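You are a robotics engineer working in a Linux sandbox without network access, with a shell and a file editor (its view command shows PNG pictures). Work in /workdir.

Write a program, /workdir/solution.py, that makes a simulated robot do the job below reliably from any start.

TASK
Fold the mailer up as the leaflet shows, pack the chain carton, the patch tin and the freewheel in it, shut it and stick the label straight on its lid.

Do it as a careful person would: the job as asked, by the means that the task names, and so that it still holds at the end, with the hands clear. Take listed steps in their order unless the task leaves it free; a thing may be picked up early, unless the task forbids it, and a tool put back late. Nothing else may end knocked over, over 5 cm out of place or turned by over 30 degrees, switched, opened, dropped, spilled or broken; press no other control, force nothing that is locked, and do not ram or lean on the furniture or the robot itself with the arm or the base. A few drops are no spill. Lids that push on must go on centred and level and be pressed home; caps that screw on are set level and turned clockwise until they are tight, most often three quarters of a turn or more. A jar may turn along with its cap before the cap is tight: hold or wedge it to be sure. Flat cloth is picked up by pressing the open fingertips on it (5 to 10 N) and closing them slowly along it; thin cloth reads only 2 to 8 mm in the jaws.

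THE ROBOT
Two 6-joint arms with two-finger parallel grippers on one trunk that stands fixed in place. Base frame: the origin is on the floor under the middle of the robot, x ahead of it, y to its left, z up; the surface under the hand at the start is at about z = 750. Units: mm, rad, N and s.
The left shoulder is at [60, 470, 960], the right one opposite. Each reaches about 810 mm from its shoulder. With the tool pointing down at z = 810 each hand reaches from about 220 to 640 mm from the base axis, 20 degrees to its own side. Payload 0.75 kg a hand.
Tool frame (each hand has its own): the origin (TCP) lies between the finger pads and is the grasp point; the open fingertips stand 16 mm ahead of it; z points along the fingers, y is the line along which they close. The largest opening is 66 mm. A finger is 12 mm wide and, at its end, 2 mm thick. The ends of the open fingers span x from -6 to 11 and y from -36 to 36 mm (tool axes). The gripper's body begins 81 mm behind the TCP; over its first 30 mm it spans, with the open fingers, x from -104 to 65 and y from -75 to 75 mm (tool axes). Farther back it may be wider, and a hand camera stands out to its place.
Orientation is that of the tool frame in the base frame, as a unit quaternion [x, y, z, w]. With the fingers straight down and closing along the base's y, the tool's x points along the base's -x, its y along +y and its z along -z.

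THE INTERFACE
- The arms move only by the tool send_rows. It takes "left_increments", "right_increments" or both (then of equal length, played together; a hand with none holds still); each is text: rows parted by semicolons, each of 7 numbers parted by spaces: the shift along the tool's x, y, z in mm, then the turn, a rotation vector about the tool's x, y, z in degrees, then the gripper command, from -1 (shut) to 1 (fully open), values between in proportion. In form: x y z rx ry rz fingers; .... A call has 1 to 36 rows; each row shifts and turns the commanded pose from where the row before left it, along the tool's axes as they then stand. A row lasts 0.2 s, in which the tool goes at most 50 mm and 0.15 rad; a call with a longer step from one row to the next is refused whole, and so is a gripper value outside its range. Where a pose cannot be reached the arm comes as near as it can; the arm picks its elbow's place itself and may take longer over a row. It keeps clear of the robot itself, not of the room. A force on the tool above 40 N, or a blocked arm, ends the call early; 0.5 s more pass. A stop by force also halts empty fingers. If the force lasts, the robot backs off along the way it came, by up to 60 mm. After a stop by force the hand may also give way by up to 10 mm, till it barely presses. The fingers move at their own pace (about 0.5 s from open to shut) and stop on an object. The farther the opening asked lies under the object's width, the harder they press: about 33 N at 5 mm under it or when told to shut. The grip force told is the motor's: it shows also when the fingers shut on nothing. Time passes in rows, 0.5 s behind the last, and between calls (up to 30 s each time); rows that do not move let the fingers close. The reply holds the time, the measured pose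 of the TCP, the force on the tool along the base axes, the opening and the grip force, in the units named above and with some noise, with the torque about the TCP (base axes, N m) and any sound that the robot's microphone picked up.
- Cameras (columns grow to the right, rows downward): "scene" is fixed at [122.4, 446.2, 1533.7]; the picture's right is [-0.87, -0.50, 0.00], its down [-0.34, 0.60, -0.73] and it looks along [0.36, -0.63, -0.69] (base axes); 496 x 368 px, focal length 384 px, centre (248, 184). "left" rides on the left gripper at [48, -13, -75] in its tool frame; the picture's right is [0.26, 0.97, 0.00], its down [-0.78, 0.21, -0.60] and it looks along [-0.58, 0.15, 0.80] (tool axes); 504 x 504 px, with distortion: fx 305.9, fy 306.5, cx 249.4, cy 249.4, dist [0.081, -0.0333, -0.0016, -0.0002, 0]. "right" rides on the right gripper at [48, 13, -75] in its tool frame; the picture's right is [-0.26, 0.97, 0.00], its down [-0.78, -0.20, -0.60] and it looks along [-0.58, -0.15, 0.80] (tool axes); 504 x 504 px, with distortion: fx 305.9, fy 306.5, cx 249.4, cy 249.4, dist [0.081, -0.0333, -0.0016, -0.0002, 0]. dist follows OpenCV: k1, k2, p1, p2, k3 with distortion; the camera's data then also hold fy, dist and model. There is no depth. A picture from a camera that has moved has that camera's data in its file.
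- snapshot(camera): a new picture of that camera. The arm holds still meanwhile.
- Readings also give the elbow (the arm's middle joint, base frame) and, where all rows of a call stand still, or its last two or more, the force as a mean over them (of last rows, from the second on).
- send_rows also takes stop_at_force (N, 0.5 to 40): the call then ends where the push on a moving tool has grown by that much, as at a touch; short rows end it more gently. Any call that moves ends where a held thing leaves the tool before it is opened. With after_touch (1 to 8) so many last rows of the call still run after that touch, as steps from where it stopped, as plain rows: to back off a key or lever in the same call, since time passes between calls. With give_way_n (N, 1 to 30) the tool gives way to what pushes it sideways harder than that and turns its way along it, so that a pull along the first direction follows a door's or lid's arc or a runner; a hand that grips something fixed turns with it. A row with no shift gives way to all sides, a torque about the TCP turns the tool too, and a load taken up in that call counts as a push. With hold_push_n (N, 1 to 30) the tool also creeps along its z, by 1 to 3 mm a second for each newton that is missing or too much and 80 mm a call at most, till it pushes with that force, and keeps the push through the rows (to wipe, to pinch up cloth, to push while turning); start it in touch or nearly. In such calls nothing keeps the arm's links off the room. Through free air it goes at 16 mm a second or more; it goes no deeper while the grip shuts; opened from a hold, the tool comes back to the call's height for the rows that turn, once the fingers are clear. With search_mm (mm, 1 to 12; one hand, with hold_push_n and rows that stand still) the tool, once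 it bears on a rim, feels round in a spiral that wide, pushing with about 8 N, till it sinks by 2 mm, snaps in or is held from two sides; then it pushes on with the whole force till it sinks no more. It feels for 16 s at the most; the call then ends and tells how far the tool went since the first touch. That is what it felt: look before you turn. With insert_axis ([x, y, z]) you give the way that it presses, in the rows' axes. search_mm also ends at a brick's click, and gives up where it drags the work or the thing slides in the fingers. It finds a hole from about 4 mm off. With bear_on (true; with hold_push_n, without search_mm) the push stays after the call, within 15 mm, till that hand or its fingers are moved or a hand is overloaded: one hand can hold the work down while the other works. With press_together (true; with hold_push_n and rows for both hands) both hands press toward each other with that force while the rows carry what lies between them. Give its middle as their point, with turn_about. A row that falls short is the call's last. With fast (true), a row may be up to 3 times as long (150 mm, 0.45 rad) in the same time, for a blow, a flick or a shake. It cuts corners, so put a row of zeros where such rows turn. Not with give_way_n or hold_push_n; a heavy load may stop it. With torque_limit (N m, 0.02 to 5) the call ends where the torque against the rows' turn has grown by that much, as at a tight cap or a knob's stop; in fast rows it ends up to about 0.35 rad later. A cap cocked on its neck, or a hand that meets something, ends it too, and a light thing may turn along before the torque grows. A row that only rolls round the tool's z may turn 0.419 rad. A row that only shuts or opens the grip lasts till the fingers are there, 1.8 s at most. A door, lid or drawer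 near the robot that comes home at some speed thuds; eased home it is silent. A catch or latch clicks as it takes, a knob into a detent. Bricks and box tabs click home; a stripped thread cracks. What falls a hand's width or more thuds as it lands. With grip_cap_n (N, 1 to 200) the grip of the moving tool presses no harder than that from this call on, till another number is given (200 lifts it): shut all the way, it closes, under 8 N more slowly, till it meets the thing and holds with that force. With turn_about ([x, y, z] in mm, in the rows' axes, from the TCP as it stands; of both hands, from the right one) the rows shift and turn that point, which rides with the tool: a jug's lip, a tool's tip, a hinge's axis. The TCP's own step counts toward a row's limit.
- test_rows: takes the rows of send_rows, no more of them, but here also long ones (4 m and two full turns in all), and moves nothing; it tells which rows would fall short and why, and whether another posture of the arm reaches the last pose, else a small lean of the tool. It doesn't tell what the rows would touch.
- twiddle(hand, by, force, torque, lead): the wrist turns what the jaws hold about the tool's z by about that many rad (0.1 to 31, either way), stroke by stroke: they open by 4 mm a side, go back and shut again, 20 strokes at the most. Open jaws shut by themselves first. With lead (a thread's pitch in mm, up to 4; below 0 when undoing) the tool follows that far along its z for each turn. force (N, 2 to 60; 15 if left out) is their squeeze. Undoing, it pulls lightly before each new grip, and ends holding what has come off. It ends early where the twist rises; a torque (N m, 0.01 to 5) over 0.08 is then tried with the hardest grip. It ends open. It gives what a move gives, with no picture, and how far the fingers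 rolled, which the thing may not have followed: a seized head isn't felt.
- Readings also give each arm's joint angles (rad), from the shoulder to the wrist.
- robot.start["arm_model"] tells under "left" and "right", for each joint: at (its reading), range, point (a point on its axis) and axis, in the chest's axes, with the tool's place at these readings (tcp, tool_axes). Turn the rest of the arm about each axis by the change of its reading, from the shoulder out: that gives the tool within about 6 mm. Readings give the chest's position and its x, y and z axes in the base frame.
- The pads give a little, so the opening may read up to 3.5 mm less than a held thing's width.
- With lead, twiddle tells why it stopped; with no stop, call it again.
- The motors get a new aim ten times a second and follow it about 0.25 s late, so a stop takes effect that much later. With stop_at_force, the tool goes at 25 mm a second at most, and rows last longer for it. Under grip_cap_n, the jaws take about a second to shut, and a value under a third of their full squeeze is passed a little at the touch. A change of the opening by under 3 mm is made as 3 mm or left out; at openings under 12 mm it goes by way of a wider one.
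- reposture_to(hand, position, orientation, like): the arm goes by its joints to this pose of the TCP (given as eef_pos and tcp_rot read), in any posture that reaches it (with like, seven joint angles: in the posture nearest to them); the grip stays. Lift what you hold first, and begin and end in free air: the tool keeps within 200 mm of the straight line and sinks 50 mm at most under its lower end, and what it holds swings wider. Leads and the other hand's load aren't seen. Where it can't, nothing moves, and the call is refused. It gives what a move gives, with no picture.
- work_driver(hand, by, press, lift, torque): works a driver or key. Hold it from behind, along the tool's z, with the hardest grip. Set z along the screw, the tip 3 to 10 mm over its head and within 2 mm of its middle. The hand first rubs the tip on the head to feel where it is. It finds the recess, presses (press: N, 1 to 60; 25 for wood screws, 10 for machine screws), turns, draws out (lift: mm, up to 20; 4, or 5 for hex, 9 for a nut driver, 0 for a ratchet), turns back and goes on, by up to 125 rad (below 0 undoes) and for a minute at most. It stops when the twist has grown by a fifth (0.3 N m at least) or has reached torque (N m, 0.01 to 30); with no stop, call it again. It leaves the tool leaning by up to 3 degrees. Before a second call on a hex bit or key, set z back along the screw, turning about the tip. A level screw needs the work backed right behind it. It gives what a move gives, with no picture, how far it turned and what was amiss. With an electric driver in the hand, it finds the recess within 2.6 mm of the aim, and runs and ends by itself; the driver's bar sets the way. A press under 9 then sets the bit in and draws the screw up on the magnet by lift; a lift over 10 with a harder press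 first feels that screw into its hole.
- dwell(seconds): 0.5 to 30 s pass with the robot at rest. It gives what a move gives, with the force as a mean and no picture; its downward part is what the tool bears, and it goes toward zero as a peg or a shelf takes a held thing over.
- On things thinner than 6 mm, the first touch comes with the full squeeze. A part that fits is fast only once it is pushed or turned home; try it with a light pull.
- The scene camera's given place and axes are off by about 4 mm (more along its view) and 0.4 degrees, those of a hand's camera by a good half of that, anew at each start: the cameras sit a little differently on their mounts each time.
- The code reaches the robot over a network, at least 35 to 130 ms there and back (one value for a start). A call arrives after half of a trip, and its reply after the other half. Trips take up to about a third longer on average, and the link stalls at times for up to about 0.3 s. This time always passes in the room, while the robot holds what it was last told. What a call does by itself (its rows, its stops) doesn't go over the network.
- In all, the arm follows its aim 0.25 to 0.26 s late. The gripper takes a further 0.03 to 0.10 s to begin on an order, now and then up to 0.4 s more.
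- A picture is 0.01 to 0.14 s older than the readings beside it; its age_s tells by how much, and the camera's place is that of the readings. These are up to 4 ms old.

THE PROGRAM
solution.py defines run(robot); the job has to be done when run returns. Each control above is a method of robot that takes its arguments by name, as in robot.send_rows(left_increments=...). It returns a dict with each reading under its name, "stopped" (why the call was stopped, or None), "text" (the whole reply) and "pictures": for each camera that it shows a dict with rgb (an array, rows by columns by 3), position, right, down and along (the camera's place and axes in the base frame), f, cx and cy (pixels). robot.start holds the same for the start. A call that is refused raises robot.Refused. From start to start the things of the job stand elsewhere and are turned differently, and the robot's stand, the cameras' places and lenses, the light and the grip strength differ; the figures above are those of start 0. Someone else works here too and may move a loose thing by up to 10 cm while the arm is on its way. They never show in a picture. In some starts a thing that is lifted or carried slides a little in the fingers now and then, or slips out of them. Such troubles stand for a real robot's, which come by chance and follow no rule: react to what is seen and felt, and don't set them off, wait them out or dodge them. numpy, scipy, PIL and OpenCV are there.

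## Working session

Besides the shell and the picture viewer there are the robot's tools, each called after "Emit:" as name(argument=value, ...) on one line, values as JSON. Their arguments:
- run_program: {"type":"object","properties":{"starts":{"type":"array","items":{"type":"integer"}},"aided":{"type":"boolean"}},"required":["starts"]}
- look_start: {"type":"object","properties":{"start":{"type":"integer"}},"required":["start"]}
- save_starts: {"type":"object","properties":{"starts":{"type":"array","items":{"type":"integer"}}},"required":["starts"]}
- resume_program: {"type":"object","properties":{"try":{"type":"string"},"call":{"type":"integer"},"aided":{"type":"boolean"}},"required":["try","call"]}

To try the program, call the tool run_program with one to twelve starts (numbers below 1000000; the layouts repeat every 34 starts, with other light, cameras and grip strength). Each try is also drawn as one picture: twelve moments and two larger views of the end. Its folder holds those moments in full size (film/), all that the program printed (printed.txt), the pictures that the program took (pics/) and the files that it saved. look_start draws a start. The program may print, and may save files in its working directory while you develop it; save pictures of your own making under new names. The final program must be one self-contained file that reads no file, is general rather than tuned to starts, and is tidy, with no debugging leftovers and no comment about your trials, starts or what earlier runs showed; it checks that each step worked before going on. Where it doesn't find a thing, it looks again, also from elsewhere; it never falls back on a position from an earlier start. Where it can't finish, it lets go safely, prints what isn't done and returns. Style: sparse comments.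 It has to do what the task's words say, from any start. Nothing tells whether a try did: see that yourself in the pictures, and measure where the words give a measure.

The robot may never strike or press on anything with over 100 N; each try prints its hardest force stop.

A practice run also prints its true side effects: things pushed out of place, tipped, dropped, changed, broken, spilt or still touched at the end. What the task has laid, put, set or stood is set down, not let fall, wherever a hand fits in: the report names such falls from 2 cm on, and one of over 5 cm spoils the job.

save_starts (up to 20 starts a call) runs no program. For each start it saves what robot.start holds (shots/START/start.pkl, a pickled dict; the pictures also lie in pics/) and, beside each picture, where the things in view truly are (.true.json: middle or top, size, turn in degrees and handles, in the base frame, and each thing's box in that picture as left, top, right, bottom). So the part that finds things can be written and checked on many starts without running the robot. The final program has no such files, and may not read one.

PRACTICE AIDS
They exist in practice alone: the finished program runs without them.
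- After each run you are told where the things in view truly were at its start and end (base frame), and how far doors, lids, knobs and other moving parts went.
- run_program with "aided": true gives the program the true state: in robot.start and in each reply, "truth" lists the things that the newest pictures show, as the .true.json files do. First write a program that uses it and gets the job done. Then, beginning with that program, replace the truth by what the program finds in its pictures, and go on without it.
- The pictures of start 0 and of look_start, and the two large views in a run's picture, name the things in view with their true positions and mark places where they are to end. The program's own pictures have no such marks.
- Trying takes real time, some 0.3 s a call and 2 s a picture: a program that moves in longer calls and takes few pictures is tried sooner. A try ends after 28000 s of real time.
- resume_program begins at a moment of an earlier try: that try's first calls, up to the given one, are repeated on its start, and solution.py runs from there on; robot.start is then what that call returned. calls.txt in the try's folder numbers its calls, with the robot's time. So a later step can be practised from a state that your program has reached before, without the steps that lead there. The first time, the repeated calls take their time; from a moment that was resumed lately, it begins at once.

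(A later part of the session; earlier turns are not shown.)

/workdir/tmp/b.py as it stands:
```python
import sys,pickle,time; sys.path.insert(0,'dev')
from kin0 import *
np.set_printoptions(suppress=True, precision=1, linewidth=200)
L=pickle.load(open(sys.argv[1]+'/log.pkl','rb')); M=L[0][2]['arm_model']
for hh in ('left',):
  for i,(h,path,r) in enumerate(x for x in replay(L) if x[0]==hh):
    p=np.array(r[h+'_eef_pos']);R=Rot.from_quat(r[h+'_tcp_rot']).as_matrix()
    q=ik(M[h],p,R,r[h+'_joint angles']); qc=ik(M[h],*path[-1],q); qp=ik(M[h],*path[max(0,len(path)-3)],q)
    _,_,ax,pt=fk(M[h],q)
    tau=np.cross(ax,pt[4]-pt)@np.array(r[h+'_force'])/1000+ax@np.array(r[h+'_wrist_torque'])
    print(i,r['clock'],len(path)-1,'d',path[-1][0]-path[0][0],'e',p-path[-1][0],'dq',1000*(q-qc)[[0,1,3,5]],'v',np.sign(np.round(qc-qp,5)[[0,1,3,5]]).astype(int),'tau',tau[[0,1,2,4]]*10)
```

Emit:
run_program(starts=[24], aided=true)

```text
start 24: the program ran to its end; ended at 70 s after 48 calls; force stops 0; side effects: none; picture: runs/007_start24/film.png
truly, at the start (base frame, mm): mailer middle [338.0, -70.0, 751.0], turned -101.0 degrees; chain carton middle [484.0, 123.0, 759.0], turned 102.0 degrees; mailer inside top [341.0, -71.0, 753.0], turned -101.0 degrees; patch tin middle [611.0, 98.0, 758.0], turned -39.0 degrees; freewheel middle [274.0, 225.0, 758.0], turned 48.0 degrees; label middle [397.0, -486.0, 825.0], turned -76.0 degrees; mailer left wall top middle [369.0, 87.0, 751.0], turned to 0.0 degrees (shut 90.0, open 0.0); mailer left inner wall middle [375.0, 120.0, 751.0], turned to 0.0 degrees (shut 90.0, open 0.0); mailer left outer wall middle [362.0, 53.0, 751.0], turned to -0.0 degrees (shut 90.0, open 0.0); mailer left front ear middle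 [275.0, 60.0, 751.0], turned to -0.0 degrees (shut 90.0, open 0.0); mailer left back ear middle [445.0, 26.0, 751.0], turned to 0.0 degrees (shut 90.0, open 0.0); mailer right outer wall middle [313.0, -193.0, 751.0], turned to -0.0 degrees (shut 90.0, open 0.0); mailer front wall middle [251.0, -53.0, 751.0], turned to 0.0 degrees (shut 90.0, open 0.0); mailer right wall top middle [306.0, -227.0, 751.0], turned to 0.0 degrees (shut 90.0, open 0.0); mailer right back ear middle [400.0, -200.0, 751.0], turned to 0.0 degrees (shut 90.0, open 0.0); mailer right front ear middle [230.0, -166.0, 751.0], turned to -0.0 degrees (shut 90.0, open 0.0)
truly, at the end (base frame, mm): mailer middle [338.0, -70.0, 751.0], turned -101.0 degrees; chain carton middle [484.0, 123.0, 759.0], turned 102.0 degrees; mailer inside top [341.0, -71.0, 753.0], turned -101.0 degrees; patch tin middle [611.0, 98.0, 758.0], turned -39.0 degrees; freewheel middle [274.0, 225.0, 758.0], turned 48.0 degrees; label middle [397.0, -486.0, 825.0], turned -76.0 degrees; mailer left inner wall middle [375.0, 120.0, 751.0], turned to 0.0 degrees (shut 90.0, open 0.0); mailer right back ear middle [400.0, -200.0, 751.0], turned to 0.0 degrees (shut 90.0, open 0.0); mailer left wall top middle [369.0, 87.0, 751.0], turned to 0.0 degrees (shut 90.0, open 0.0); mailer right outer wall middle [313.0, -193.0, 751.0], turned to -0.0 degrees (shut 90.0, open 0.0); mailer right wall top middle [306.0, -227.0, 751.0], turned to 0.0 degrees (shut 90.0, open 0.0); mailer left outer wall middle [362.0, 53.0, 751.0], turned to -0.0 degrees (shut 90.0, open 0.0); mailer right inner wall middle [300.0, -260.0, 751.0], turned to 0.0 degrees (shut 90.0, open 0.0); mailer right lid wing middle [489.0, -207.0, 751.0], turned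 to 0.0 degrees (shut 90.0, open 0.0); mailer left back ear middle [445.0, 26.0, 751.0], turned to 0.0 degrees (shut 90.0, open 0.0); mailer left front ear middle [275.0, 60.0, 751.0], turned to -0.0 degrees (shut 90.0, open 0.0)
truly, parts that move: mailer left wall top turns from 90 (shut) to 0 (open) degrees: 0 at the start, 0 to 0 on the way, 0 at the end; mailer left inner wall turns from 90 (shut) to 0 (open) degrees: 0 at the start, 0 to 0 on the way, 0 at the end; mailer left outer wall turns from 90 (shut) to 0 (open) degrees: -0 at the start, -0 to -0 on the way, -0 at the end; mailer left front ear turns from 90 (shut) to 0 (open) degrees: -0 at the start, -0 to -0 on the way, -0 at the end; mailer left back ear turns from 90 (shut) to 0 (open) degrees: 0 at the start, 0 to 0 on the way, 0 at the end; mailer right outer wall turns from 90 (shut) to 0 (open) degrees: -0 at the start, -0 to -0 on the way, -0 at the end; mailer front wall turns from 90 (shut) to 0 (open) degrees: 0 at the start, 0 to 0 on the way, 0 at the end; mailer right wall top turns from 90 (shut) to 0 (open) degrees: 0 at the start, 0 to 0 on the way, 0 at the end
101.0}, {'name': 'patch tin', 'centre': [611.0, 98.0, 758.0], 'size': [70.0, 40.0, 17.0], 'yaw': -39.0, 'tilt': 0, 'foot_top_z': [750.0, 767.0]}, {'name': 'freewheel', 'centre': [274.0, 225.0, 758.0], 'size': [68.0, 68.0, 17.0], 'yaw': 48.0, 'tilt': 0, 'foot_top_z': [750.0, 767.0]}, {'name': 'label', 'centre': [397.0, -486.0, 825.0], 'size': [60.0, 85.0, 0.0], 'yaw': -76.0, 'tilt': 0, 'foot_top_z': [824.0, 826.0]}, {'name': 'mailer left inner wall', 'centre': [375.0, 120.0, 751.0], 'handles': [[380.0, 143.0, 751.0]], 'moves': 'turns', 'axis': [0.98, -0.19, 0.0], 'pivot': [369.0, 90.0, 751.0], 'now': 0.0, 'shut_open': [90.0, 0.0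]}, {'name': 'mailer right back ear', 'centre': [400.0, -200.0, 751.0], 'handles': [[393.0, -218.0, 751.0]], 'moves': 'turns', 'axis': [-0.98, 0.19, 0.0], 'pivot': [407.0, -175.0, 751.0], 'now': 0.0, 'shut_open': [90.0, 0.0]}, {'name': 'mailer left wall top', 'centre': [369.0, 87.0, 751.0], 'moves': 'turns', 'axis': [0.98, -0.19, 0.0], 'pivot': [368.0, 83.0, 751.0], 'now': 0.0, 'shut_open': [90.0, 0.0]}, {'name': 'mailer right outer wall', 'centre': [313.0, -193.0, 751.0], 'moves': 'turns', 'axis': [-0.98, 0.19, 0.0], 'pivot': [319.0, -161.0, 751.0], 'now': -0.0, 'shut_open': [90.0, 0.0]}, {'name': 'mailer right wall top', 'centre': [306.0, -227.0, 751.0], 'moves': 'turns', 'axis': [-0.98, 0.19, 0.0], 'pivot': [307.0, -223.0, 751.0], 'now': 0.0, 'shut_open': [90.0, 0.0]}, {'name': 'mailer left outer wall', 'centre': [362.0, 53.0, 751.0], 'moves': 'turns', 'axis': [0.98, -0.19, 0.0], 'pivot': [356.0, 22.0, 751.0], 'now': -0.0, 'shut_open': [90.0, 0.0]}, {'name': 'mailer right inner wall', 'centre': [300.0, -260.0, 751.0], 'handles': [[295.0, -283.0, 751.0]], 'moves': 'turns', 'axis': [-0.98, 0.19, 0.0], 'pivot': [306.0, -230.0, 751.0], 'now': 0.0, 'shut_open': [90.0, 0.0]}, {'name': 'mailer right lid wing', 'centre': [489.0, -207.0, 751.0], 'handles': [[495.0, -232.0, 751.0]], 'moves': 'turns', 'axis': [-0.98, 0.19, 0.0], 'pivot': [491.0, -184.0, 751.0], 'now': 0.0, 'shut_open': [90.0, 0.0]}, {'name': 'mailer left back ear', 'centre': [445.0, 26.0, 751.0], 'handles': [[445.0, 46.0, 751.0]], 'moves': 'turns', 'axis': [0.98, -0.19, 0.0], 'pivot': [442.0, 1.0, 751.0], 'now': 0.0, 'shut_open': [90.0, 0.0]}, {'name': 'mailer left front ear', 'centre': [275.0, 60.0, 751.0], 'handles': [[283.0, 78.0, 751.0]], 'moves': 'turns', 'axis': [0.98, -0.19, 0.0], 'pivot': [268.0, 36.0, 751.0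], 'now': -0.0, 'shut_open': [90.0, 0.0]}], 'pictures': {}}
```

```bash
cd /workdir; python3 tmp/b.py runs/007_start24
```

```text
0 0.8 1 d [0. 0. 0.] e [ 0.4 -0.2 -0.1] dq [-0.3 -0.5  1.1 -3.4] v [0 0 0 0] tau [ 2.5  5.3 -6.2  2. ]
1 1.6 1 d [0. 0. 0.] e [ 0.4 -0.2 -0.2] dq [-0.3 -0.5  1.4 -3.7] v [0 0 0 0] tau [-1.3  4.4 -4.7  2.3]
2 3.5 6 d [  43.8   17.5 -127.8] e [ 0.9 -1.6  8. ] dq [ -0.  -14.9  -3.7   4.5] v [-1  1  1 -1] tau [  3.7 -11.5 -10.8   1.6]
3 4.3 1 d [0. 0. 0.] e [ 0.8 -1.4  7.7] dq [ -0.2 -15.2  -2.3   3.2] v [0 0 0 0] tau [  1.4 -16.8 -10.2   1.7]
4 5.1 1 d [0. 0. 0.] e [ 0.7 -1.3  7.5] dq [ -0.2 -15.3  -1.3   2.4] v [0 0 0 0] tau [-4.5 -7.6 -5.7  2. ]
5 6.3 3 d [  0.   0. 100.] e [ -2.6   1.7 -15.5] dq [  0.6  21.1  19.4 -10.9] v [-1 -1 -1  1] tau [-0.3 18.  13.1 -1.6]
6 7.1 1 d [0. 0. 0.] e [ -2.9   1.7 -14.5] dq [ 0.4 20.6 16.9 -6.4] v [0 0 0 0] tau [-1.2 19.1 14.4 -2. ]
7 7.9 1 d [0. 0. 0.] e [ -2.8   1.5 -14. ] dq [ 1.2 20.  16.1 -6.4] v [0 0 0 0] tau [-3.4 20.6 12.  -2.1]
8 9.1 3 d [  -0.   -0. -100.] e [ 2.1 -2.5  8.9] dq [ -0.6 -11.7 -12.6  10.1] v [ 1  1  1 -1] tau [ 2.7 -7.3 -9.6  1.4]
9 9.9 1 d [0. 0. 0.] e [ 2.1 -2.3  7.7] dq [ -0.9 -10.4 -10.4   6.6] v [0 0 0 0] tau [-0.2 -9.4 -8.7  2.2]
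10 10.7 1 d [0. 0. 0.] e [ 2.  -2.4  6.9] dq [-0.6 -9.3 -9.4  4.5] v [0 0 0 0] tau [ 6.3 -5.8 -6.3  1.9]
11 11.7 2 d [80. -0. -0.] e [-2.9  0.3  3.1] dq [  2.5 -15.7  17.9  -6.3] v [-1  1 -1  1] tau [  4.7 -11.7  13.1  -1. ]
12 12.4 1 d [0. 0. 0.] e [-1.9 -0.5  3.1] dq [  2.4 -11.    9.2  -2.4] v [0 0 0 0] tau [  2.8 -13.3  12.5  -1.9]
13 13.2 1 d [0. 0. 0.] e [-1.7 -0.6  3.2] dq [  1.7 -11.2   9.4  -3.6] v [0 0 0 0] tau [  2.5 -15.2  11.4  -1.8]
14 14.2 2 d [-80.   0.   0.] e [  1.5   0.9 -10.4] dq [ -4.5  29.8 -13.2   4.6] v [ 1 -1  1 -1] tau [ -0.1  19.5 -10.6   1.4]
15 15.0 1 d [0. 0. 0.] e [  0.2   1.9 -10.6] dq [-4.  26.9 -7.4  4.4] v [0 0 0 0] tau [ -5.7  23.  -10.3   1.8]
16 15.8 1 d [0. 0. 0.] e [  0.    2.  -10.6] dq [-3.8 26.3 -6.3  3.9] v [0 0 0 0] tau [-3.2 20.  -9.8  1.7]
17 16.6 1 d [0. 0. 0.] e [ -0.1   2.  -10.5] dq [-3.7 26.  -6.   4. ] v [0 0 0 0] tau [  1.4  16.5 -11.7   1.5]
18 17.4 1 d [0. 0. 0.] e [ -0.2   2.  -10.4] dq [-3.5 25.6 -5.7  4.1] v [0 0 0 0] tau [ 0.9 15.8 -8.9  1.4]
19 18.2 1 d [0. 0. 0.] e [ -0.3   2.1 -10.4] dq [-3.5 25.2 -5.   3.8] v [0 0 0 0] tau [ 0.3 18.5 -9.6  1.6]
20 20.8 10 d [  0.   0. 100.] e [ -1.1   2.  -15.3] dq [-1.6 26.7  9.7 -2.6] v [ 0 -1 -1  1] tau [ 0.8 24.7 16.6 -2. ]
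21 21.6 1 d [0. 0. 0.] e [ -1.    1.8 -14.5] dq [-1.5 26.9  6.8  0.3] v [0 0 0 0] tau [ 0.9 21.6 14.4 -2.1]
22 22.4 1 d [0. 0. 0.] e [ -0.9   1.6 -14. ] dq [-1.9 24.3  9.2 -3.8] v [0 0 0 0] tau [-1.9 16.5 11.2 -1.6]
23 25.0 10 d [  -0.   -0. -100.] e [ 2.6 -1.8  7.9] dq [ -1.8 -11.6  -9.1   5.1] v [ 0  1  1 -1] tau [ -0.3  -9.5 -10.4   1.8]
24 25.7 1 d [0. 0. 0.] e [ 2.3 -1.6  7.6] dq [ -2.2 -11.4  -8.3   5.5] v [0 0 0 0] tau [  1.7 -11.3 -11.3   1.5]
25 26.5 1 d [0. 0. 0.] e [ 2.1 -1.5  7.3] dq [ -2.1 -11.6  -6.8   4.3] v [0 0 0 0] tau [  0.4 -10.5 -11.7   1.8]
26 28.7 8 d [80. -0. -0.] e [-2.  -0.2  3. ] dq [  2.1 -11.8  11.2  -3.5] v [-1  1 -1  1] tau [ -2.1 -13.3  13.3  -2. ]
27 29.5 1 d [0. 0. 0.] e [-1.5 -0.4  3.2] dq [  1.8 -10.2   7.5  -1.4] v [0 0 0 0] tau [ 6.4 -8.7 15.6 -1.7]
28 30.3 1 d [0. 0. 0.] e [-1.3 -0.5  3.1] dq [  1.1 -10.2   7.9  -3.1] v [0 0 0 0] tau [ 0.9 -8.5 14.  -1.7]
29 32.5 8 d [-80.   0.   0.] e [  1.2   1.6 -10.4] dq [ -5.1  29.4 -12.4   7. ] v [ 1 -1  1 -1] tau [ -0.2  20.8 -10.6   2.2]
30 33.2 1 d [0. 0. 0.] e [  0.7   1.5 -10.1] dq [ -4.2  28.1 -11.2   7.2] v [0 0 0 0] tau [ 1.3 24.3 -9.4  1.6]
31 34.0 1 d [0. 0. 0.] e [  0.5   1.6 -10.1] dq [ -4.   27.4 -10.1   6.7] v [0 0 0 0] tau [ 1.5 23.  -8.2  2.1]
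32 34.8 1 d [0. 0. 0.] e [  0.4   1.6 -10. ] dq [-3.8 27.1 -9.9  6.8] v [0 0 0 0] tau [  0.2  19.5 -10.2   1.6]
33 35.6 1 d [0. 0. 0.] e [  0.3   1.6 -10. ] dq [-3.7 26.9 -9.5  6.6] v [0 0 0 0] tau [-0.7 22.  -7.3  1.5]
34 36.4 1 d [0. 0. 0.] e [ 0.2  1.7 -9.9] dq [-3.7 26.3 -8.9  6.6] v [0 0 0 0] tau [-6.9 19.  -8.5  1.1]
35 43.7 34 d [  0.   0. 100.] e [ -1.    1.6 -16.6] dq [-1.8 28.  12.1 -7.6] v [ 0 -1 -1  1] tau [-0.3 25.4 17.5 -1.8]
36 44.5 1 d [0. 0. 0.] e [ -0.9   1.4 -16.1] dq [-1.  27.4 11.4 -7.7] v [0 0 0 0] tau [-1.3 22.  12.2 -1.6]
37 45.3 1 d [0. 0. 0.] e [ -0.8   1.5 -15.7] dq [-1.3 27.1 10.5 -6.5] v [0 0 0 0] tau [ 3.8 22.5 11.9 -1.6]
38 52.7 34 d [  -0.   -0. -100.] e [ 2.6 -2.1  8.5] dq [ -1.4 -11.8 -11.    7.2] v [ 0  1  1 -1] tau [ -4.3 -10.3 -11.7   1.9]
39 53.5 1 d [0. 0. 0.] e [ 2.4 -1.9  8.2] dq [ -1.3 -12.2  -9.1   5.8] v [0 0 0 0] tau [ -2.3 -12.1 -12.5   1.6]
40 54.3 1 d [0. 0. 0.] e [ 2.1 -1.7  7.9] dq [ -1.8 -12.1  -8.3   6.2] v [0 0 0 0] tau [  1.3 -12.   -8.8   1.6]
41 60.3 27 d [80. -0. -0.] e [-1.6 -1.   3.3] dq [ 2.8 -9.1  5.2 -0.2] v [-1  1 -1  1] tau [  1.5 -16.7  11.4  -1.7]
42 61.1 1 d [0. 0. 0.] e [-1.3 -1.1  3.5] dq [ 2.6 -8.3  2.9  1.2] v [0 0 0 0] tau [ -2.1 -13.4  12.1  -2.1]
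43 62.1 1 d [0. 0. 0.] e [-1.1 -1.2  3.6] dq [ 2.5 -7.6  1.3  2.2] v [0 0 0 0] tau [ -4.5 -17.2   8.8  -1.7]
44 68.1 27 d [-80.   0.   0.] e [  0.4   1.7 -10.6] dq [-4.  27.8 -8.9  5.1] v [ 1 -1  1 -1] tau [-2.2 24.5 -9.   2. ]
45 68.8 1 d [0. 0. 0.] e [  0.2   1.8 -10.5] dq [-3.8 27.  -7.9  4.9] v [0 0 0 0] tau [-3.1 19.6 -9.4  2. ]
46 69.6 1 d [0. 0. 0.] e [  0.1   1.9 -10.5] dq [-3.8 26.6 -7.1  4.5] v [0 0 0 0] tau [-2.7 22.5 -9.4  1.8]
```

```bash
cd /workdir; mkdir -p src; cat > src/a_core.py <<'EOF'
import cv2
import numpy as np
from scipy.ndimage import gaussian_filter1d
from scipy.optimize import least_squares
from scipy.spatial.transform import Rotation as Rot

TABLE = 750.0
HANDS = ('left', 'right')
SIDE = {'left': -1, 'right': 1}
JOINTS = [0, 1, 3, 4, 5, 6]
EX, EY, EZ = np.eye(3)


class Failed(Exception):
    pass


def vec(*v):
    return np.array(v, float)


def unit(v):
    v = np.asarray(v, float)
    return v / np.linalg.norm(v)


def expm(w):
    a = np.sqrt(w @ w)
    if a < 1e-12:
        return np.eye(3)
    x, y, z = w / a
    K = np.array([[0, -z, y], [z, 0, -x], [-y, x, 0]])
    return np.eye(3) + np.sin(a) * K + (1 - np.cos(a)) * K @ K


def logm(R):
    return Rot.from_matrix(R).as_rotvec()


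def rot(axis, deg):
    return expm(unit(axis) * np.radians(deg))


def frame(z, y):
    z = unit(z)
    y = unit(np.asarray(y, float) - z * np.dot(y, z))
    return np.column_stack([np.cross(y, z), y, z])


def cross(a, b):
    return a[..., [1, 2, 0]] * b[..., [2, 0, 1]] - a[..., [2, 0, 1]] * b[..., [1, 2, 0]]


DOWN = frame(-EZ, EY)
TIP = vec(0, 0, 16)


class Arm:
    """Kinematics of one arm. Poses are those of the point between the fingertips."""
    LAG_UP = vec(-3, -11, -9, -5, -5, -4) / 1000
    LAG_DOWN = vec(3, 27, 10, 5, 5, 4) / 1000

    def __init__(self, name, start):
        self.name = name
        m = start['arm_model'][name]
        self.at = np.array(m['at'])[JOINTS]
        self.limits = np.array(m['range'])[JOINTS]
        self.axes = np.array([unit(m['axis'][j]) for j in JOINTS])
        self.points = np.array(m['point'])[JOINTS] + vec(0, 0, round(start['chest position'][2]))
        self.tcp = np.array(m['tcp']) + vec(0, 0, round(start['chest position'][2]))
        self.tool = Rot.from_matrix(np.array(m['tool_axes']).T).as_matrix()
        self.twist = np.zeros(6)
        self.slip = np.zeros(6)
        self.mount = np.zeros(6)
        self.read(start)
        self.cmd = self.raw
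        self.goal = self.q.copy()
        self.lag = (self.LAG_UP + self.LAG_DOWN) / 2
        self.trim = np.zeros(6)
        self.opening = 66.0

    def fk(self, q):
        R, t = np.eye(3), np.zeros(3)
        axes, points = np.empty((6, 3)), np.empty((6, 3))
        for j in range(6):
            axes[j], points[j] = R @ self.axes[j], R @ self.points[j] + t
            Q = expm(axes[j] * (q[j] - self.at[j]))
            R, t = Q @ R, Q @ (t - points[j]) + points[j]
        p = R @ self.tcp + t
        return p, R @ self.tool, cross(axes, p - points).T, axes.T

    def true(self, q):
        p, R, Jp, Jr = self.fk(q)
        R = expm(Jr @ self.twist) @ R
        return p + Jp @ self.slip + R @ TIP, R, Jp, Jr

    def ik(self, p, R, q, raw=False):
        q = q.copy()
        for _ in range(40):
            p0, R0, Jp, Jr = self.fk(q) if raw else self.true(q)
            e = np.r_[p - p0, 200 * logm(R @ R0.T)]
            if np.abs(e).max() < .02:
                break
            J = np.vstack([Jp, 200 * Jr])
            d = np.linalg.solve(J.T @ J + np.eye(6), J.T @ e)
            q += d * min(1, .3 / np.abs(d).max())
        return q, np.abs(e).max()

    def read(self, reply):
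        n = self.name
        self.raw = np.array(reply[n + '_eef_pos']), Rot.from_quat(reply[n + '_tcp_rot']).as_matrix()
        q = np.array(reply[n + '_joint angles'])[JOINTS]
        p, _, Jp, _ = self.fk(q)
        self.q = q + Jp.T @ np.linalg.solve(Jp @ Jp.T + 3e3 * np.eye(3), self.raw[0] - p)
        self.width = reply[n + '_gripper_width']
        self.force = np.array(reply[n + '_force'])

    @property
    def pose(self):
        return self.true(self.q)[:2]

    @property
    def aim(self):
        return self.true(self.goal)[:2]

    def row(self, q, opening):
        """One row towards joint angles q, leading each joint by its friction."""
        lo, hi = self.LAG_UP, self.LAG_DOWN
        self.lag = np.clip(self.lag - (q - self.goal) * (hi - lo) / .004, lo, hi)
        self.goal, self.opening = q, opening
        p1, R1 = self.fk(q - self.lag - self.trim)[:2]
        p0, R0 = self.cmd
        shift, turn = R0.T @ (p1 - p0), logm(R0.T @ R1)
        shift *= min(1, 49.5 / max(np.linalg.norm(shift), 1e-9))
        turn *= min(1, .148 / max(np.linalg.norm(turn), 1e-9))
        row = np.round(np.r_[shift, np.degrees(turn), opening / 33 - 1], 3)
        self.cmd = p0 + R0 @ row[:3], R0 @ expm(np.radians(row[3:6]))
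        return ' '.join('%.3f' % x for x in row)


def camera_pose(pic):
    R = np.column_stack([pic['right'], pic['down'], pic['along']])
    return np.array(pic['position'], float), Rot.from_matrix(R).as_matrix()


def project(pic, X, pose):
    c = (np.asarray(X, float) - pose[0]) @ pose[1]
    z = np.maximum(c[..., 2], 1e-3)
    x, y = c[..., 0] / z, c[..., 1] / z
    if 'dist' in pic:
        k1, k2, p1, p2, k3 = pic['dist']
        r2 = np.minimum(x * x + y * y, 2.0)
        k = 1 + k1 * r2 + k2 * r2 ** 2 + k3 * r2 ** 3
        x, y = x * k + 2 * p1 * x * y + p2 * (r2 + 2 * x * x), y * k + p1 * (r2 + 2 * y * y) + 2 * p2 * x * y
    return np.clip(np.stack([pic['f'] * x + pic['cx'], pic.get('fy', pic['f']) * y + pic['cy']], -1), -9999, 9999)


def sample(img, px):
    px = px.astype(np.float32)
    shape = px.shape[:-1]
    px = px.reshape(shape[0], -1, 2)
    return cv2.remap(img, px[..., 0], px[..., 1], cv2.INTER_LINEAR).reshape(shape + img.shape[2:])


def nudge(pose, x):
    return pose[0] + x[:3], expm(x[3:6]) @ pose[1]
EOF
cat > src/b_flat.py <<'EOF'


# The flat blank in its own frame: x to the right, y towards the lid, in mm.
CARD = 2.6
HALF_OUTLINE = [
    (0, 287.3), (58, 287.3), (63, 286), (70.5, 281.5), (76.5, 273), (77.5, 255), (77.5, 230.5), (82.5, 230), (82.5, 223),
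    (136.3, 204.3), (136.3, 169.5), (126, 154), (115, 139), (104, 129), (93, 123.5), (82.5, 121.5), (82.5, 120),
    (90.3, 120), (90.3, 118), (118.5, 116), (142.5, 102), (142.5, 63), (139.5, 60), (139.5, 58), (156.3, 58), (156.3, 54),
    (163, 53.5), (224.3, 50.5), (224.3, -50.5), (163, -53.5), (156.3, -54), (156.3, -58), (139.5, -58), (139.5, -60),
    (142.5, -63), (142.5, -102), (118.5, -116), (90.3, -118), (90.3, -119.3), (10.5, -119.3), (7.4, -111.9), (0, -108.8)]
OUTLINE = np.array(HALF_OUTLINE + [(-u, v) for u, v in HALF_OUTLINE[-2:0:-1]], float)
RIM, CUT, CREASE = 0, 1, 2


def flat_marks():
    lines = [(a, b, RIM) for a, b in zip(OUTLINE, np.roll(OUTLINE, -1, 0))]
    for s in (-1, 1):
        for t in (-1, 1):
            lines += [((87 * s, 19 * t), (87 * s, 40.5 * t), CUT), ((95 * s, 59 * t), (137 * s, 59 * t), CUT),
                      ((90 * s, 64 * t), (90 * s, 114 * t), CREASE)]
        lines.append(((81.8 * s, 128), (81.8 * s, 220), CREASE))
    lines += [((-75, v), (75, v), CREASE) for v in (-56.5, 56.5, 119.4, 229.1)]
    marks = []
    for a, b, kind in lines:
        a, d = np.array(a, float), np.subtract(b, a)
        length = np.linalg.norm(d)
        n, d = int(length / 7), d / length
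        marks += [(*(a + d * (2 + (i + .5) / n * (length - 4))), -d[1], d[0], kind) for i in range(n)]
    marks = np.array(marks)
    return marks[:, :2], marks[:, 2:4], marks[:, 4].astype(int)


MARKS, MARK_NORMALS, MARK_KINDS = flat_marks()


class Place:
    """A frame that lies on the table."""

    def __init__(self, x, y, yaw):
        self.xyt = vec(x, y, yaw)
        self.origin, self.R = vec(x, y, TABLE), expm(EZ * yaw)

    def __call__(self, p):
        return self.origin + np.asarray(p, float) @ self.R.T

    def flat(self, uv, z=CARD):
        return self.origin + uv @ self.R[:, :2].T + EZ * z

    def local(self, p):
        return (p - self.origin) @ self.R


def card_contrast(pic):
    """Log brightness in which card stands out from wood, and where either is in view."""
    rgb = pic['rgb'].astype(np.float32) + 8
    soft = cv2.GaussianBlur(rgb, (0, 0), 1.5)
    brown = ((np.log(soft[..., 0] / soft[..., 2]) > .24) & (soft[..., 0] > 60)).astype(np.uint8)
    brown = cv2.morphologyEx(brown, cv2.MORPH_CLOSE, np.ones((9, 9), np.uint8))
    brown = cv2.erode(brown, np.ones((5, 5), np.uint8), borderValue=0)
    return np.log(rgb[..., 2] * .7 + rgb[..., 1] * .3), brown.astype(np.float32)


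def search_blank(pic, pose, guess, reach, turn, count=1):
    """The likeliest places of the flat blank round a guess, by its outline."""
    grey, usable = card_contrast(pic)
    res, k = 3.0, int(reach / 3)
    axis = np.arange(-110 - k, 111 + k) * res
    px = project(pic, guess.flat(np.stack(np.meshgrid(axis, axis), -1)), pose)
    seen = cv2.erode((sample(usable, px) > .99).astype(np.uint8), np.ones((3, 3), np.uint8))
    gy, gx = np.gradient(sample(cv2.GaussianBlur(grey, (0, 0), 1.0), px))
    weight = seen / (np.hypot(gx, gy) + .05)
    gx, gy = (cv2.GaussianBlur(g * weight, (0, 0), 1.5) for g in (gx, gy))
    found = []
    for a in np.radians(np.arange(-turn, turn + .1, 2)):
        R = expm(EZ * a)[:2, :2]
        cells = np.round(MARKS[MARK_KINDS == RIM] @ R.T / res).astype(int) + 110
        score = np.zeros((2 * k + 1, 2 * k + 1), np.float32)
        for (i, j), n in zip(cells, MARK_NORMALS[MARK_KINDS == RIM] @ R.T):
            score -= gx[j:j + 2 * k + 1, i:i + 2 * k + 1] * n[0] + gy[j:j + 2 * k + 1, i:i + 2 * k + 1] * n[1]
        j, i = np.unravel_index(score.argmax(), score.shape)
        found.append((score[j, i], Place(*guess.flat(vec(i - k, j - k) * res)[:2], guess.xyt[2] + a)))
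    return [place for _, place in sorted(found, key=lambda f: -f[0])[:count]]


def fit_camera(pic, pose, place, radii=(14, 10, 6, 4, 3, 2.5)):
    """The camera pose that puts the blank's lines on those in the picture, its weight, and the share that fits."""
    grey, usable = card_contrast(pic)
    grey = cv2.GaussianBlur(grey, (0, 0), .7)
    along = MARK_NORMALS[:, ::-1] * [1, -1]
    origin, rows = pose[0], np.arange(len(MARKS))
    for radius in radii:
        s = np.linspace(-1, 1, 41) * (radius + 3)
        ds = s[1] - s[0]
        uv = (MARKS[:, None, None] + s[:, None, None] * MARK_NORMALS[:, None, None]
              + np.linspace(-2.5, 2.5, 5)[:, None] * along[:, None, None])
        px = project(pic, place.flat(uv), pose)
        profile, seen = sample(grey, px).mean(2), sample(usable, px).min(2) > .9
        step = -gaussian_filter1d(profile, .8 / ds, order=1, mode='nearest') / ds
        line = gaussian_filter1d(profile, 1.5 / ds, order=2, mode='nearest', truncate=6) / ds ** 2 * 2
        r = np.where((MARK_KINDS == RIM)[:, None], step, line) * (np.abs(s) <= radius) * seen
        k = np.clip(r.argmax(1), 1, len(s) - 2)
        a, b, c = r[rows, k - 1], r[rows, k], r[rows, k + 1]
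        seen = seen[:, 14:27].all(1)
        good = (a > 0) & (c > 0) & (b > np.where(MARK_KINDS == CREASE, .008, .025)) & seen
        good &= (MARK_KINDS != CREASE) | (radius < 7)
        if good.sum() < 20:
            return pose, np.zeros((6, 6)), 0, 0.0
        offset = s[k] + ds * .5 * (a - c) / np.minimum(a - 2 * b + c, -1e-9)
        X = place.flat(MARKS[good])
        hit = project(pic, place.flat((MARKS + offset[:, None] * MARK_NORMALS)[good]), pose)
        t = project(pic, place.flat((MARKS + along)[good]), pose) - project(pic, X, pose)
        normal = t[:, ::-1] * [1, -1] / np.maximum(np.linalg.norm(t, axis=1), 1e-9)[:, None]
        fit = least_squares(
            lambda x: np.r_[((project(pic, X, nudge(pose, x)) - hit) * normal).sum(1), (pose[0] + x[:3] - origin) / 60],
            np.zeros(6), x_scale=[1, 1, 1, .003, .003, .003], loss='cauchy', f_scale=radius / 5, max_nfev=15)
        pose = nudge(pose, fit.x)
    fitting = int((np.abs(fit.fun[:-3]) < .8).sum())
    return pose, fit.jac.T @ fit.jac, fitting, fitting / seen.sum()
EOF
cat > src/c_bot.py <<'EOF'


class View:
    """A picture together with the readings at its time."""

    def __init__(self, pic, arm=None):
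        self.pic, self.arm = pic, arm
        if arm:
            self.q, self.width = arm.q.copy(), arm.width
            p, R = camera_pose(pic)
            self.eye = arm.raw[1].T @ (p - arm.raw[0]) - TIP, arm.raw[1].T @ R

    @property
    def pose(self):
        if not self.arm:
            return camera_pose(self.pic)
        p, R = self.arm.true(self.q)[:2]
        c, C = nudge(self.arm.eye, self.arm.mount)
        return p + R @ c, R @ C


class Bot:
    def __init__(self, robot):
        self.robot, self.reply = robot, robot.start
        self.arms = {h: Arm(h, robot.start) for h in HANDS}
        for h, arm in self.arms.items():
            arm.eye = View(robot.start['pictures'][h], arm).eye

    def update(self, reply):
        self.reply = reply
        for arm in self.arms.values():
            arm.read(reply)

    def look(self, camera):
        return View(self.robot.snapshot(camera=camera)['pictures'][camera], self.arms.get(camera))

    def move(self, speed=25, turn=6.5, rest=0, **ways):
        """Play ways of (point, orientation, opening) for one hand or both; speed is in mm a row."""
        count = max(len(w) for w in ways.values())
        steps, plans = np.ones(count, int), {}
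        for h, way in ways.items():
            arm = self.arms[h]
            plan = [(*arm.aim, arm.opening)]
            for i in range(count):
                given = (*way[i], None, None) if i < len(way) else (None,) * 3
                plan.append(tuple(old if new is None else new for old, new in zip(plan[-1], given)))
                (p0, R0, _), (p1, R1, _) = plan[-2:]
                need = max(np.linalg.norm(p1 - p0) / speed, np.degrees(np.linalg.norm(logm(R1 @ R0.T))) / turn)
                steps[i] = max(steps[i], np.ceil(need - .05))
            plans[h] = plan
        paths = {}
        for h, plan in plans.items():
            arm = self.arms[h]
            q, paths[h] = arm.goal, []
            for (p0, R0, _), (p1, R1, opening), n in zip(plan, plan[1:], steps):
                w = logm(R1 @ R0.T)
                for f in np.arange(1, n + 1) / n:
                    q, miss = arm.ik(p0 + (p1 - p0) * f, expm(w * f) @ R0, q)
                    if miss > 1 or (q < arm.limits[:, 0] + .03).any() or (q > arm.limits[:, 1] - .03).any():
                        raise Failed('the %s hand cannot reach %s %s' % (h, np.round(p0 + (p1 - p0) * f), np.round(q, 2)))
                    paths[h].append((q, opening))
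            paths[h] += paths[h][-1:] * rest
        self.play(paths)

    def play(self, paths):
        for i in range(0, max(len(p) for p in paths.values()), 36):
            rows = {h + '_increments': '; '.join(self.arms[h].row(*x) for x in p[i:i + 36]) for h, p in paths.items()}
            self.update(self.robot.send_rows(**rows))
            if self.reply['stopped']:
                raise Failed('stopped: %s' % self.reply['stopped'])

    def aim_camera(self, hand, target, along, distance, heading):
        """The hand's pose from which its camera looks along a direction at a target."""
        c, C = self.arms[hand].eye
        R = frame(along, heading) @ C.T
        return target - unit(along) * distance - R @ c, R


def calibrate(shots, place):
    """Fit the arms' reading errors and the blank's place to camera poses (view, pose, weight) in the blank's frame."""
    arms = list({view.arm for view, _, _ in shots})
    spread = np.r_[[.003] * 3, [.08] * 3, [.005] * 6, [2.0] * 3, [.005] * 3]
    floor = np.diag(vec(.6, .6, .6, .002, .002, .002) ** 2)
    whiten = [np.linalg.cholesky(np.linalg.inv(np.linalg.inv(w) + floor)).T for _, _, w in shots]

    def residuals(x):
        at = Place(*(place.xyt + x[:3] * [1, 1, .005]))
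        for i, arm in enumerate(arms):
            arm.twist, arm.slip, arm.mount = (x[3 + 18 * i:21 + 18 * i] * spread).reshape(3, 6)
        out = [x[3:]]
        for (view, (c, C), _), W in zip(shots, whiten):
            p, R = view.pose
            out.append(W @ np.r_[at.local(p) - c, logm(at.R.T @ R @ C.T)])
        return np.concatenate(out)

    fit = least_squares(residuals, np.zeros(3 + 18 * len(arms)), loss='soft_l1', f_scale=2.5)
    return Place(*(place.xyt + fit.x[:3] * [1, 1, .005])), residuals(fit.x)[18 * len(arms):].reshape(-1, 6)


def measure_blank(view, guess, reach, turn):
    """(view, camera pose in the blank's frame, weight) and the blank's rough place, or None if it isn't seen."""
    pose, home, best = view.pose, Place(0, 0, 0), None
    for place in search_blank(view.pic, pose, guess, reach, turn, 3):
        (c, C), weight, count, share = fit_camera(view.pic, (home(place.local(pose[0])), place.R.T @ pose[1]), home)
        if count > 70 and share > .55 and (not best or count > best[0]):
            best = count, (view, (home.local(c), C), weight), place
            if share > .75:
                break
    return best and best[1:]
EOF
cat > tmp/b.py <<'EOF'
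import pickle,time
exec(''.join(open('src/'+f).read() for f in ('a_core.py','b_flat.py','c_bot.py')))
np.set_printoptions(suppress=True, precision=1, linewidth=200)
L=pickle.load(open('runs/006_start0/log.pkl','rb'))
class R: start=L[0][2]
b=Bot(R); views=[]
for n,k,r in L[1:]:
    if n=='send_rows': b.update(r)
    else: views.append(View(r['pictures'][k['camera']],b.arms[k['camera']]))
place=Place(432,-256,-np.pi/2)
for it in range(2):
    shots=[]
    for v in views:
        m=measure_blank(v,place,90 if it==0 else 20,12 if it==0 else 2)
        if m: shots.append(m[0])
    t=time.time();place,res=calibrate(shots,place)
    print(len(shots),time.time()-t,place.xyt[:2],np.degrees(place.xyt[2]))
for h,a in b.arms.items(): print(h,np.degrees(a.twist),a.slip*1000,a.mount[:3],np.degrees(a.mount[3:])*10,a.eye[0])
for (v,(c,C),w),r in zip(shots,res):
    p,R=v.pose; print(v.arm.name,place.local(p)-c,np.degrees(logm(place.R.T@R@C.T)),r)
EOF
python3 tmp/b.py
```

```text
25 2.774336576461792 [ 432.8 -251.2] -89.61982154548876
28 2.989063024520874 [ 432.4 -250.4] -89.54774628853107
left [ 0.7  0.1  0.1 -5.   0.7  1.5] [ 17.    0.5   3.9 -61.4   7.    0. ] [ 0.6  0.5 -1.8] [ 0.9 -0.1 -0.1] [ 48.1 -12.4 -90.1]
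right [-0.  -0.  -0.   1.8 -0.1 -5.2] [ 1.6  1.1 -4.3 17.8 -2.1 -0. ] [-3.4  0.1 -0.9] [ 0.3  1.8 -0.4] [ 48.4  12.7 -91.1]
right [ 0.7  0.3 -0. ] [-0.1  0.1 -0. ] [ 0.4  0.4 -0.2 -0.5  0.8 -0.1]
right [-0.   0.2 -0.4] [0.1 0.1 0.1] [-0.3  0.5 -0.4  1.   0.3  0.4]
right [ 0.1 -0.3 -0.5] [0.1 0.  0. ] [ 0.  -0.2 -0.2  0.5  0.2  0.1]
right [ 0.4 -0.1  0.5] [-0.   0.1  0.1] [ 0.1 -0.4  0.8 -0.2  0.6  0.6]
right [ 0.7 -0.2  0. ] [-0.1 -0.  -0. ] [ 1.  -0.4 -0.1 -0.5 -0.1 -0. ]
right [ 0.1 -0.3 -0.3] [ 0.1 -0.2  0. ] [ 0.9 -0.2 -0.3  0.3 -1.1  0.4]
right [-0.8 -0.2 -0. ] [ 0.  -0.1 -0. ] [-0.6 -0.2  0.   0.2 -0.4 -0.3]
right [-0.8  0.6  0.2] [-0.2 -0.2 -0. ] [-0.2  0.4  0.2 -1.2 -1.1 -0. ]
right [-0.   0.2  0.6] [-0.1  0.1 -0.1] [-0.2  0.1  0.6 -0.7  0.5 -0.4]
right [-0.6  0.1 -0.2] [ 0.   0.1 -0.1] [-1.1  0.3 -0.2  0.2  0.7 -0.4]
right [-0.4 -0.7 -1.3] [ 0.1  0.  -0.1] [-0.4 -0.1 -0.9  0.4  0.3 -0.3]
right [ 0.2 -0.1 -0.1] [0. 0. 0.] [ 0.1 -0.1  0.1  0.2 -0.   0.2]
right [-0.7 -0.   0.6] [-0.  0.  0.] [-0.9 -0.   0.9 -0.1  0.1  0.1]
right [ 0.4 -0.6 -0.4] [ 0.  -0.2 -0. ] [ 1.2 -0.7 -0.7  0.1 -0.8 -0. ]
left [ 0.1 -0.3  0.2] [-0.   0.2 -0. ] [-0.2 -0.3 -0.2  0.   1.  -0.1]
left [ 0.7  0.2 -0.8] [-0.2 -0.  -0. ] [ 1.2  0.  -1.1 -1.  -0.3 -0.1]
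left [ 0.5  0.4 -0.1] [ 0.1 -0.1  0. ] [ 0.7  0.7  0.2  0.5 -0.4  0.1]
left [-0.4  0.1 -0.5] [-0.  -0.   0.1] [-0.7  0.2 -0.7 -0.3 -0.3  0.8]
left [-0.   1.4  0.3] [ 0.1 -0.1 -0. ] [ 0.2  2.   0.9  0.6 -0.6 -0.1]
left [-0.2  0.6  0.2] [0.2 0.  0. ] [-0.4  1.2  0.5  1.1  0.1  0. ]
left [0.1 0.3 0.1] [-0.  -0.1  0.1] [ 0.2  0.4  0.2 -0.4 -0.7  0.5]
left [ 0.2 -1.  -0.4] [ 0.1 -0.  -0. ] [ 0.2 -1.2  0.   0.5  0.  -0.2]
left [-0.2  0.1 -0.3] [ 0.1  0.  -0. ] [-0.4  0.2 -0.2  0.4  0.3 -0.2]
left [-0.2 -0.2  0. ] [ 0.  -0.1 -0.1] [-0.  -0.5  0.4  0.1 -0.4 -0.5]
left [ 0.6 -0.4  1. ] [ 0.1 -0.  -0.1] [ 0.6 -0.6  1.5  0.6 -0.1 -0.6]
left [ 0.1 -0.1  0.4] [-0.1  0.1  0.2] [-0.2  0.2  0.  -0.4  0.1  1.1]
left [-0.2 -0.6 -1.5] [-0.  0.  0.] [-0.4 -1.2 -1.8 -0.1  0.1  0.1]
left [-0.2 -0.3 -0.1] [0.  0.2 0.1] [-0.7  0.1 -0.5  0.2  0.8  0.7]
```

```bash
cd /workdir; cat >> tmp/b.py <<'EOF'
print('---- physical offsets')
def grav(arm,q):
    p,R,Jp,Jr=arm.fk(q)
    return -(Jp+cross(Jr.T,-110*R[:,2]).T)[2]/400
for sag in (0,1):
 for h,arm in b.arms.items():
    S=[s for s in shots if s[0].arm is arm]
    floor = np.diag(vec(.4, .4, .4, .001, .001, .001) ** 2)
    Wh=[np.linalg.cholesky(np.linalg.inv(np.linalg.inv(w) + floor)).T for _, _, w in S]
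    def f(x):
        at=Place(432+x[18]*.3,-256+x[19]*.3,-np.pi/2+x[20]*.005); out=[x]
        for (v,(c,C),_),W in zip(S,Wh):
            p,R=arm.fk(v.q+x[:6]*.05+sag*x[12:18]*.01*grav(arm,v.q))[:2]; p=p+R@TIP
            cc,CC=nudge(arm.eye,x[6:12]*[2,2,2,.005,.005,.005])
            out.append(W@np.r_[at.local(p+R@cc)-c,logm(at.R.T@R@CC@C.T)])
        return np.concatenate(out)
    r=least_squares(f,np.zeros(21))
    print(h,'d',r.x[:6]*50,'mount',r.x[6:12],'sag',r.x[12:18]*10,'pl',r.x[18:],'rms',np.round(np.std(r.fun[21:]),2))
EOF
python3 tmp/b.py | tail -5
```

```text
---- physical offsets
left d [ 25.7   7.   -8.2 -89.1  11.1  33.3] mount [-0.9 -0.  -0.5  0.4  1.  -0. ] sag [-0.  0.  0.  0.  0.  0.] pl [-0.9  1.7  0.1] rms 0.72
right d [-13.6  -0.5   0.2  30.5  -1.2 -90.1] mount [-1.3  0.  -0.8 -0.   0.7 -0.2] sag [-0.  0. -0.  0.  0.  0.] pl [ 1.1  0.8 -0.8] rms 0.67
left d [ 25.8  16.3 -11.9 -88.7  11.5  32.8] mount [-0.8  0.  -0.8  0.3  1.  -0. ] sag [ 0.  -4.9  1.1 -8.6  4.7  0. ] pl [-0.8  1.5  0.1] rms 0.68
right d [-13.3  -4.5   2.   30.4  -1.1 -89.8] mount [-1.4  0.  -0.7 -0.   0.7 -0.2] sag [ 0.   2.9 -1.4 -3.2  6.   0. ] pl [ 0.8  0.6 -0.8] rms 0.65
```

```bash
cd /workdir; python3 - <<'EOF'
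import re
s=open('src/a_core.py').read()
s=s.replace("""        self.twist = np.zeros(6)
        self.slip = np.zeros(6)
""","""        self.offset = np.zeros(6)
""")
s=s.replace("""        p, R, Jp, Jr = self.fk(q)
        R = expm(Jr @ self.twist) @ R
        return p + Jp @ self.slip + R @ TIP, R, Jp, Jr
""","""        p, R, Jp, Jr = self.fk(q + self.offset)
        return p + R @ TIP, R, Jp + cross(Jr.T, R @ TIP).T, Jr
""")
s=s.replace("def ik(self, p, R, q, raw=False)","def ik(self, p, R, q)").replace("self.fk(q) if raw else self.true(q)","self.true(q)")
open('src/a_core.py','w').write(s)
s=open('src/c_bot.py').read()
s=s.replace("np.r_[[.003] * 3, [.08] * 3, [.005] * 6, [2.0] * 3, [.005] * 3]","np.r_[.025, .012, .012, .07, .04, .07, [2.0] * 3, [.004] * 3]")
s=s.replace("vec(.6, .6, .6, .002, .002, .002)","vec(.4, .4, .4, .0012, .0012, .0012)")
s=s.replace("arm.twist, arm.slip, arm.mount = (x[3 + 18 * i:21 + 18 * i] * spread).reshape(3, 6)","arm.offset, arm.mount = (x[3 + 12 * i:15 + 12 * i] * spread).reshape(2, 6)")
s=s.replace("        out = [x[3:]]\n","""        out = [x[3:]]
        for arm in arms:
            q = next(view.q for view, _, _ in shots if view.arm is arm)
            out.append((arm.fk(q + arm.offset)[0] - arm.fk(q)[0]) / 6)
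""")
s=s.replace("np.zeros(3 + 18 * len(arms))","np.zeros(3 + 12 * len(arms))").replace("[18 * len(arms):]","[15 * len(arms):]")
open('src/c_bot.py','w').write(s)
EOF
cat > dev/dbg.py <<'EOF'


import pickle
np.set_printoptions(suppress=True, precision=1, linewidth=220)
class Log:
    def __init__(s, robot): s.r=robot; s.start=robot.start; s.log=[('start',{},robot.start)]; s.Refused=robot.Refused; s.T={}; s.see(robot.start)
    def see(s,r):
        for t in r.get('truth',[]): s.T[t['name']]=t
        s.fresh={t['name'] for t in r.get('truth',[])}
    def __getattr__(s, n):
        def f(**k):
            r=getattr(s.r,n)(**k); s.log.append((n,k,r)); s.see(r); return r
        return f
    def save(s): pickle.dump(s.log,open('log.pkl','wb'))
    def place(s):
        m=s.T['mailer']; return Place(m['centre'][0],m['centre'][1],np.radians(m['yaw']))
    def angles(s):
        ab=lambda n:''.join(w[0] for w in n.split()[1:]).upper()
        m=s.T['mailer']
        return '[%d %d %d y%d t%d] '%(*m['centre'],m['yaw'],m['tilt'])+' '.join('%s%d'%(ab(n),t['now']) for n,t in sorted(s.T.items()) if 'now' in t and abs(t['now'])>.6 and n in s.fresh)
def say(b,place,tag='',hands=HANDS):
    o='%d %s'%(len(b.robot.log)-1,tag)
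    for h in hands:
        a=b.arms[h]; o+=' %s %s e%s F%s w%.0f'%(h[0],place.local(a.pose[0]),(a.pose[0]-a.aim[0])@place.R,np.round(a.force@place.R).astype(int),a.width)
    print(o,b.robot.angles() if 'mailer' in b.robot.T else '',' '.join(l for l in b.reply['text'].split('\n') if 'sound' in l or 'heard' in l))
def dump(b):
    print('STATE=',{h:{k:np.round(getattr(a,k),5).tolist() for k in ('offset','mount')} for h,a in b.arms.items()})
def guarded(f):
    def run(robot):
        robot=Log(robot)
        try: f(robot)
        except Failed as e: print('FAILED',e)
        finally: robot.save()
    return run
PARK={'left':(vec(330,250,1000),DOWN),'right':(vec(330,-300,1000),DOWN)}
def quickcal(b,place):
    shots=[]
    b.move(left=[PARK['left']],right=[PARK['right']],speed=45)
    for h in HANDS:
        s=SIDE[h]; arm=b.arms[h]
        for tgt,along,d,yaw in (((-40*-s,60),(0.1,0.1*s,-1),330,10*s),((0,20),(0.5,0.5*s,-1),280,60*s),((40*s,40),(0.7,0,-1),230,-20*s),((0,0),(-.1,.7*s,-1),260,100*s)):
            tgt=place.flat(vec(*tgt))
            try: b.move(**{h:[b.aim_camera(h,tgt,vec(*along),d,rot(EZ,yaw)@EX)]},speed=45,turn=8,rest=1)
            except Failed as e: print(e); continue
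            m=measure_blank(b.look(h),place,75,12)
            if m: shots.append(m[0])
            else: print('no fit')
        b.move(**{h:[PARK[h]]},speed=45,turn=8)
    pl,res=calibrate(shots,place)
    print('cal',len(shots),pl.xyt[:2],np.degrees(pl.xyt[2]),'true',place.xyt[:2],np.degrees(place.xyt[2]),np.abs(res).max(1))
    dump(b)
    return pl
EOF
cat > dev/e5.py <<'EOF'
@guarded
def run(robot):
    b=Bot(robot)
    pl=quickcal(b,robot.place())
    W=lambda *p: pl(p); D=lambda *d: pl.R@vec(*d)
    RL=frame(D(.6,0,-1),D(0,-1,0)*-1)
    RR=frame(D(-.36,0,-1),D(-1,0,0))
    b.move(left=[(W(-60,0,60),RL,0)],right=[(W(155,-85,60),RR,0)]); say(b,pl)
    b.move(left=[(W(-60,0,10),)],right=[(W(155,-85,10),)],speed=10); say(b,pl)
    for z in (5,0,-5):
        b.move(left=[(W(-60,0,z-5),)],right=[(W(155,-85,z),)],speed=3); say(b,pl,'down')
    b.look('right');b.look('scene')
    for u in (148,142,136,130):
        b.move(right=[(W(u,-85,-3),)],speed=3); say(b,pl,'in',['right'])
    b.look('right')
    for a in (5,10,20,30,45,60,75,90):
        r=42; a=np.radians(a)
        b.move(right=[(W(90+r*np.cos(a),-85,-1+52*np.sin(a)*(1-.25*a/1.57)),)],speed=3); say(b,pl,'arc',['right'])
    b.look('right');b.look('scene')
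    b.move(right=[(W(130,-85,45),)],speed=8); say(b,pl,'back',['right'])
    for i in range(3):
        b.update(robot.dwell(seconds=5)); say(b,pl,'wait',['right'])
    b.look('right')
EOF
cat > dev/mk.sh <<'EOF'
#!/bin/sh
cd /workdir; cat src/*.py dev/dbg.py "$@" > solution.py; python3 -m py_compile solution.py
EOF
chmod +x dev/mk.sh; dev/mk.sh dev/e5.py
```

```text
(no output)
```

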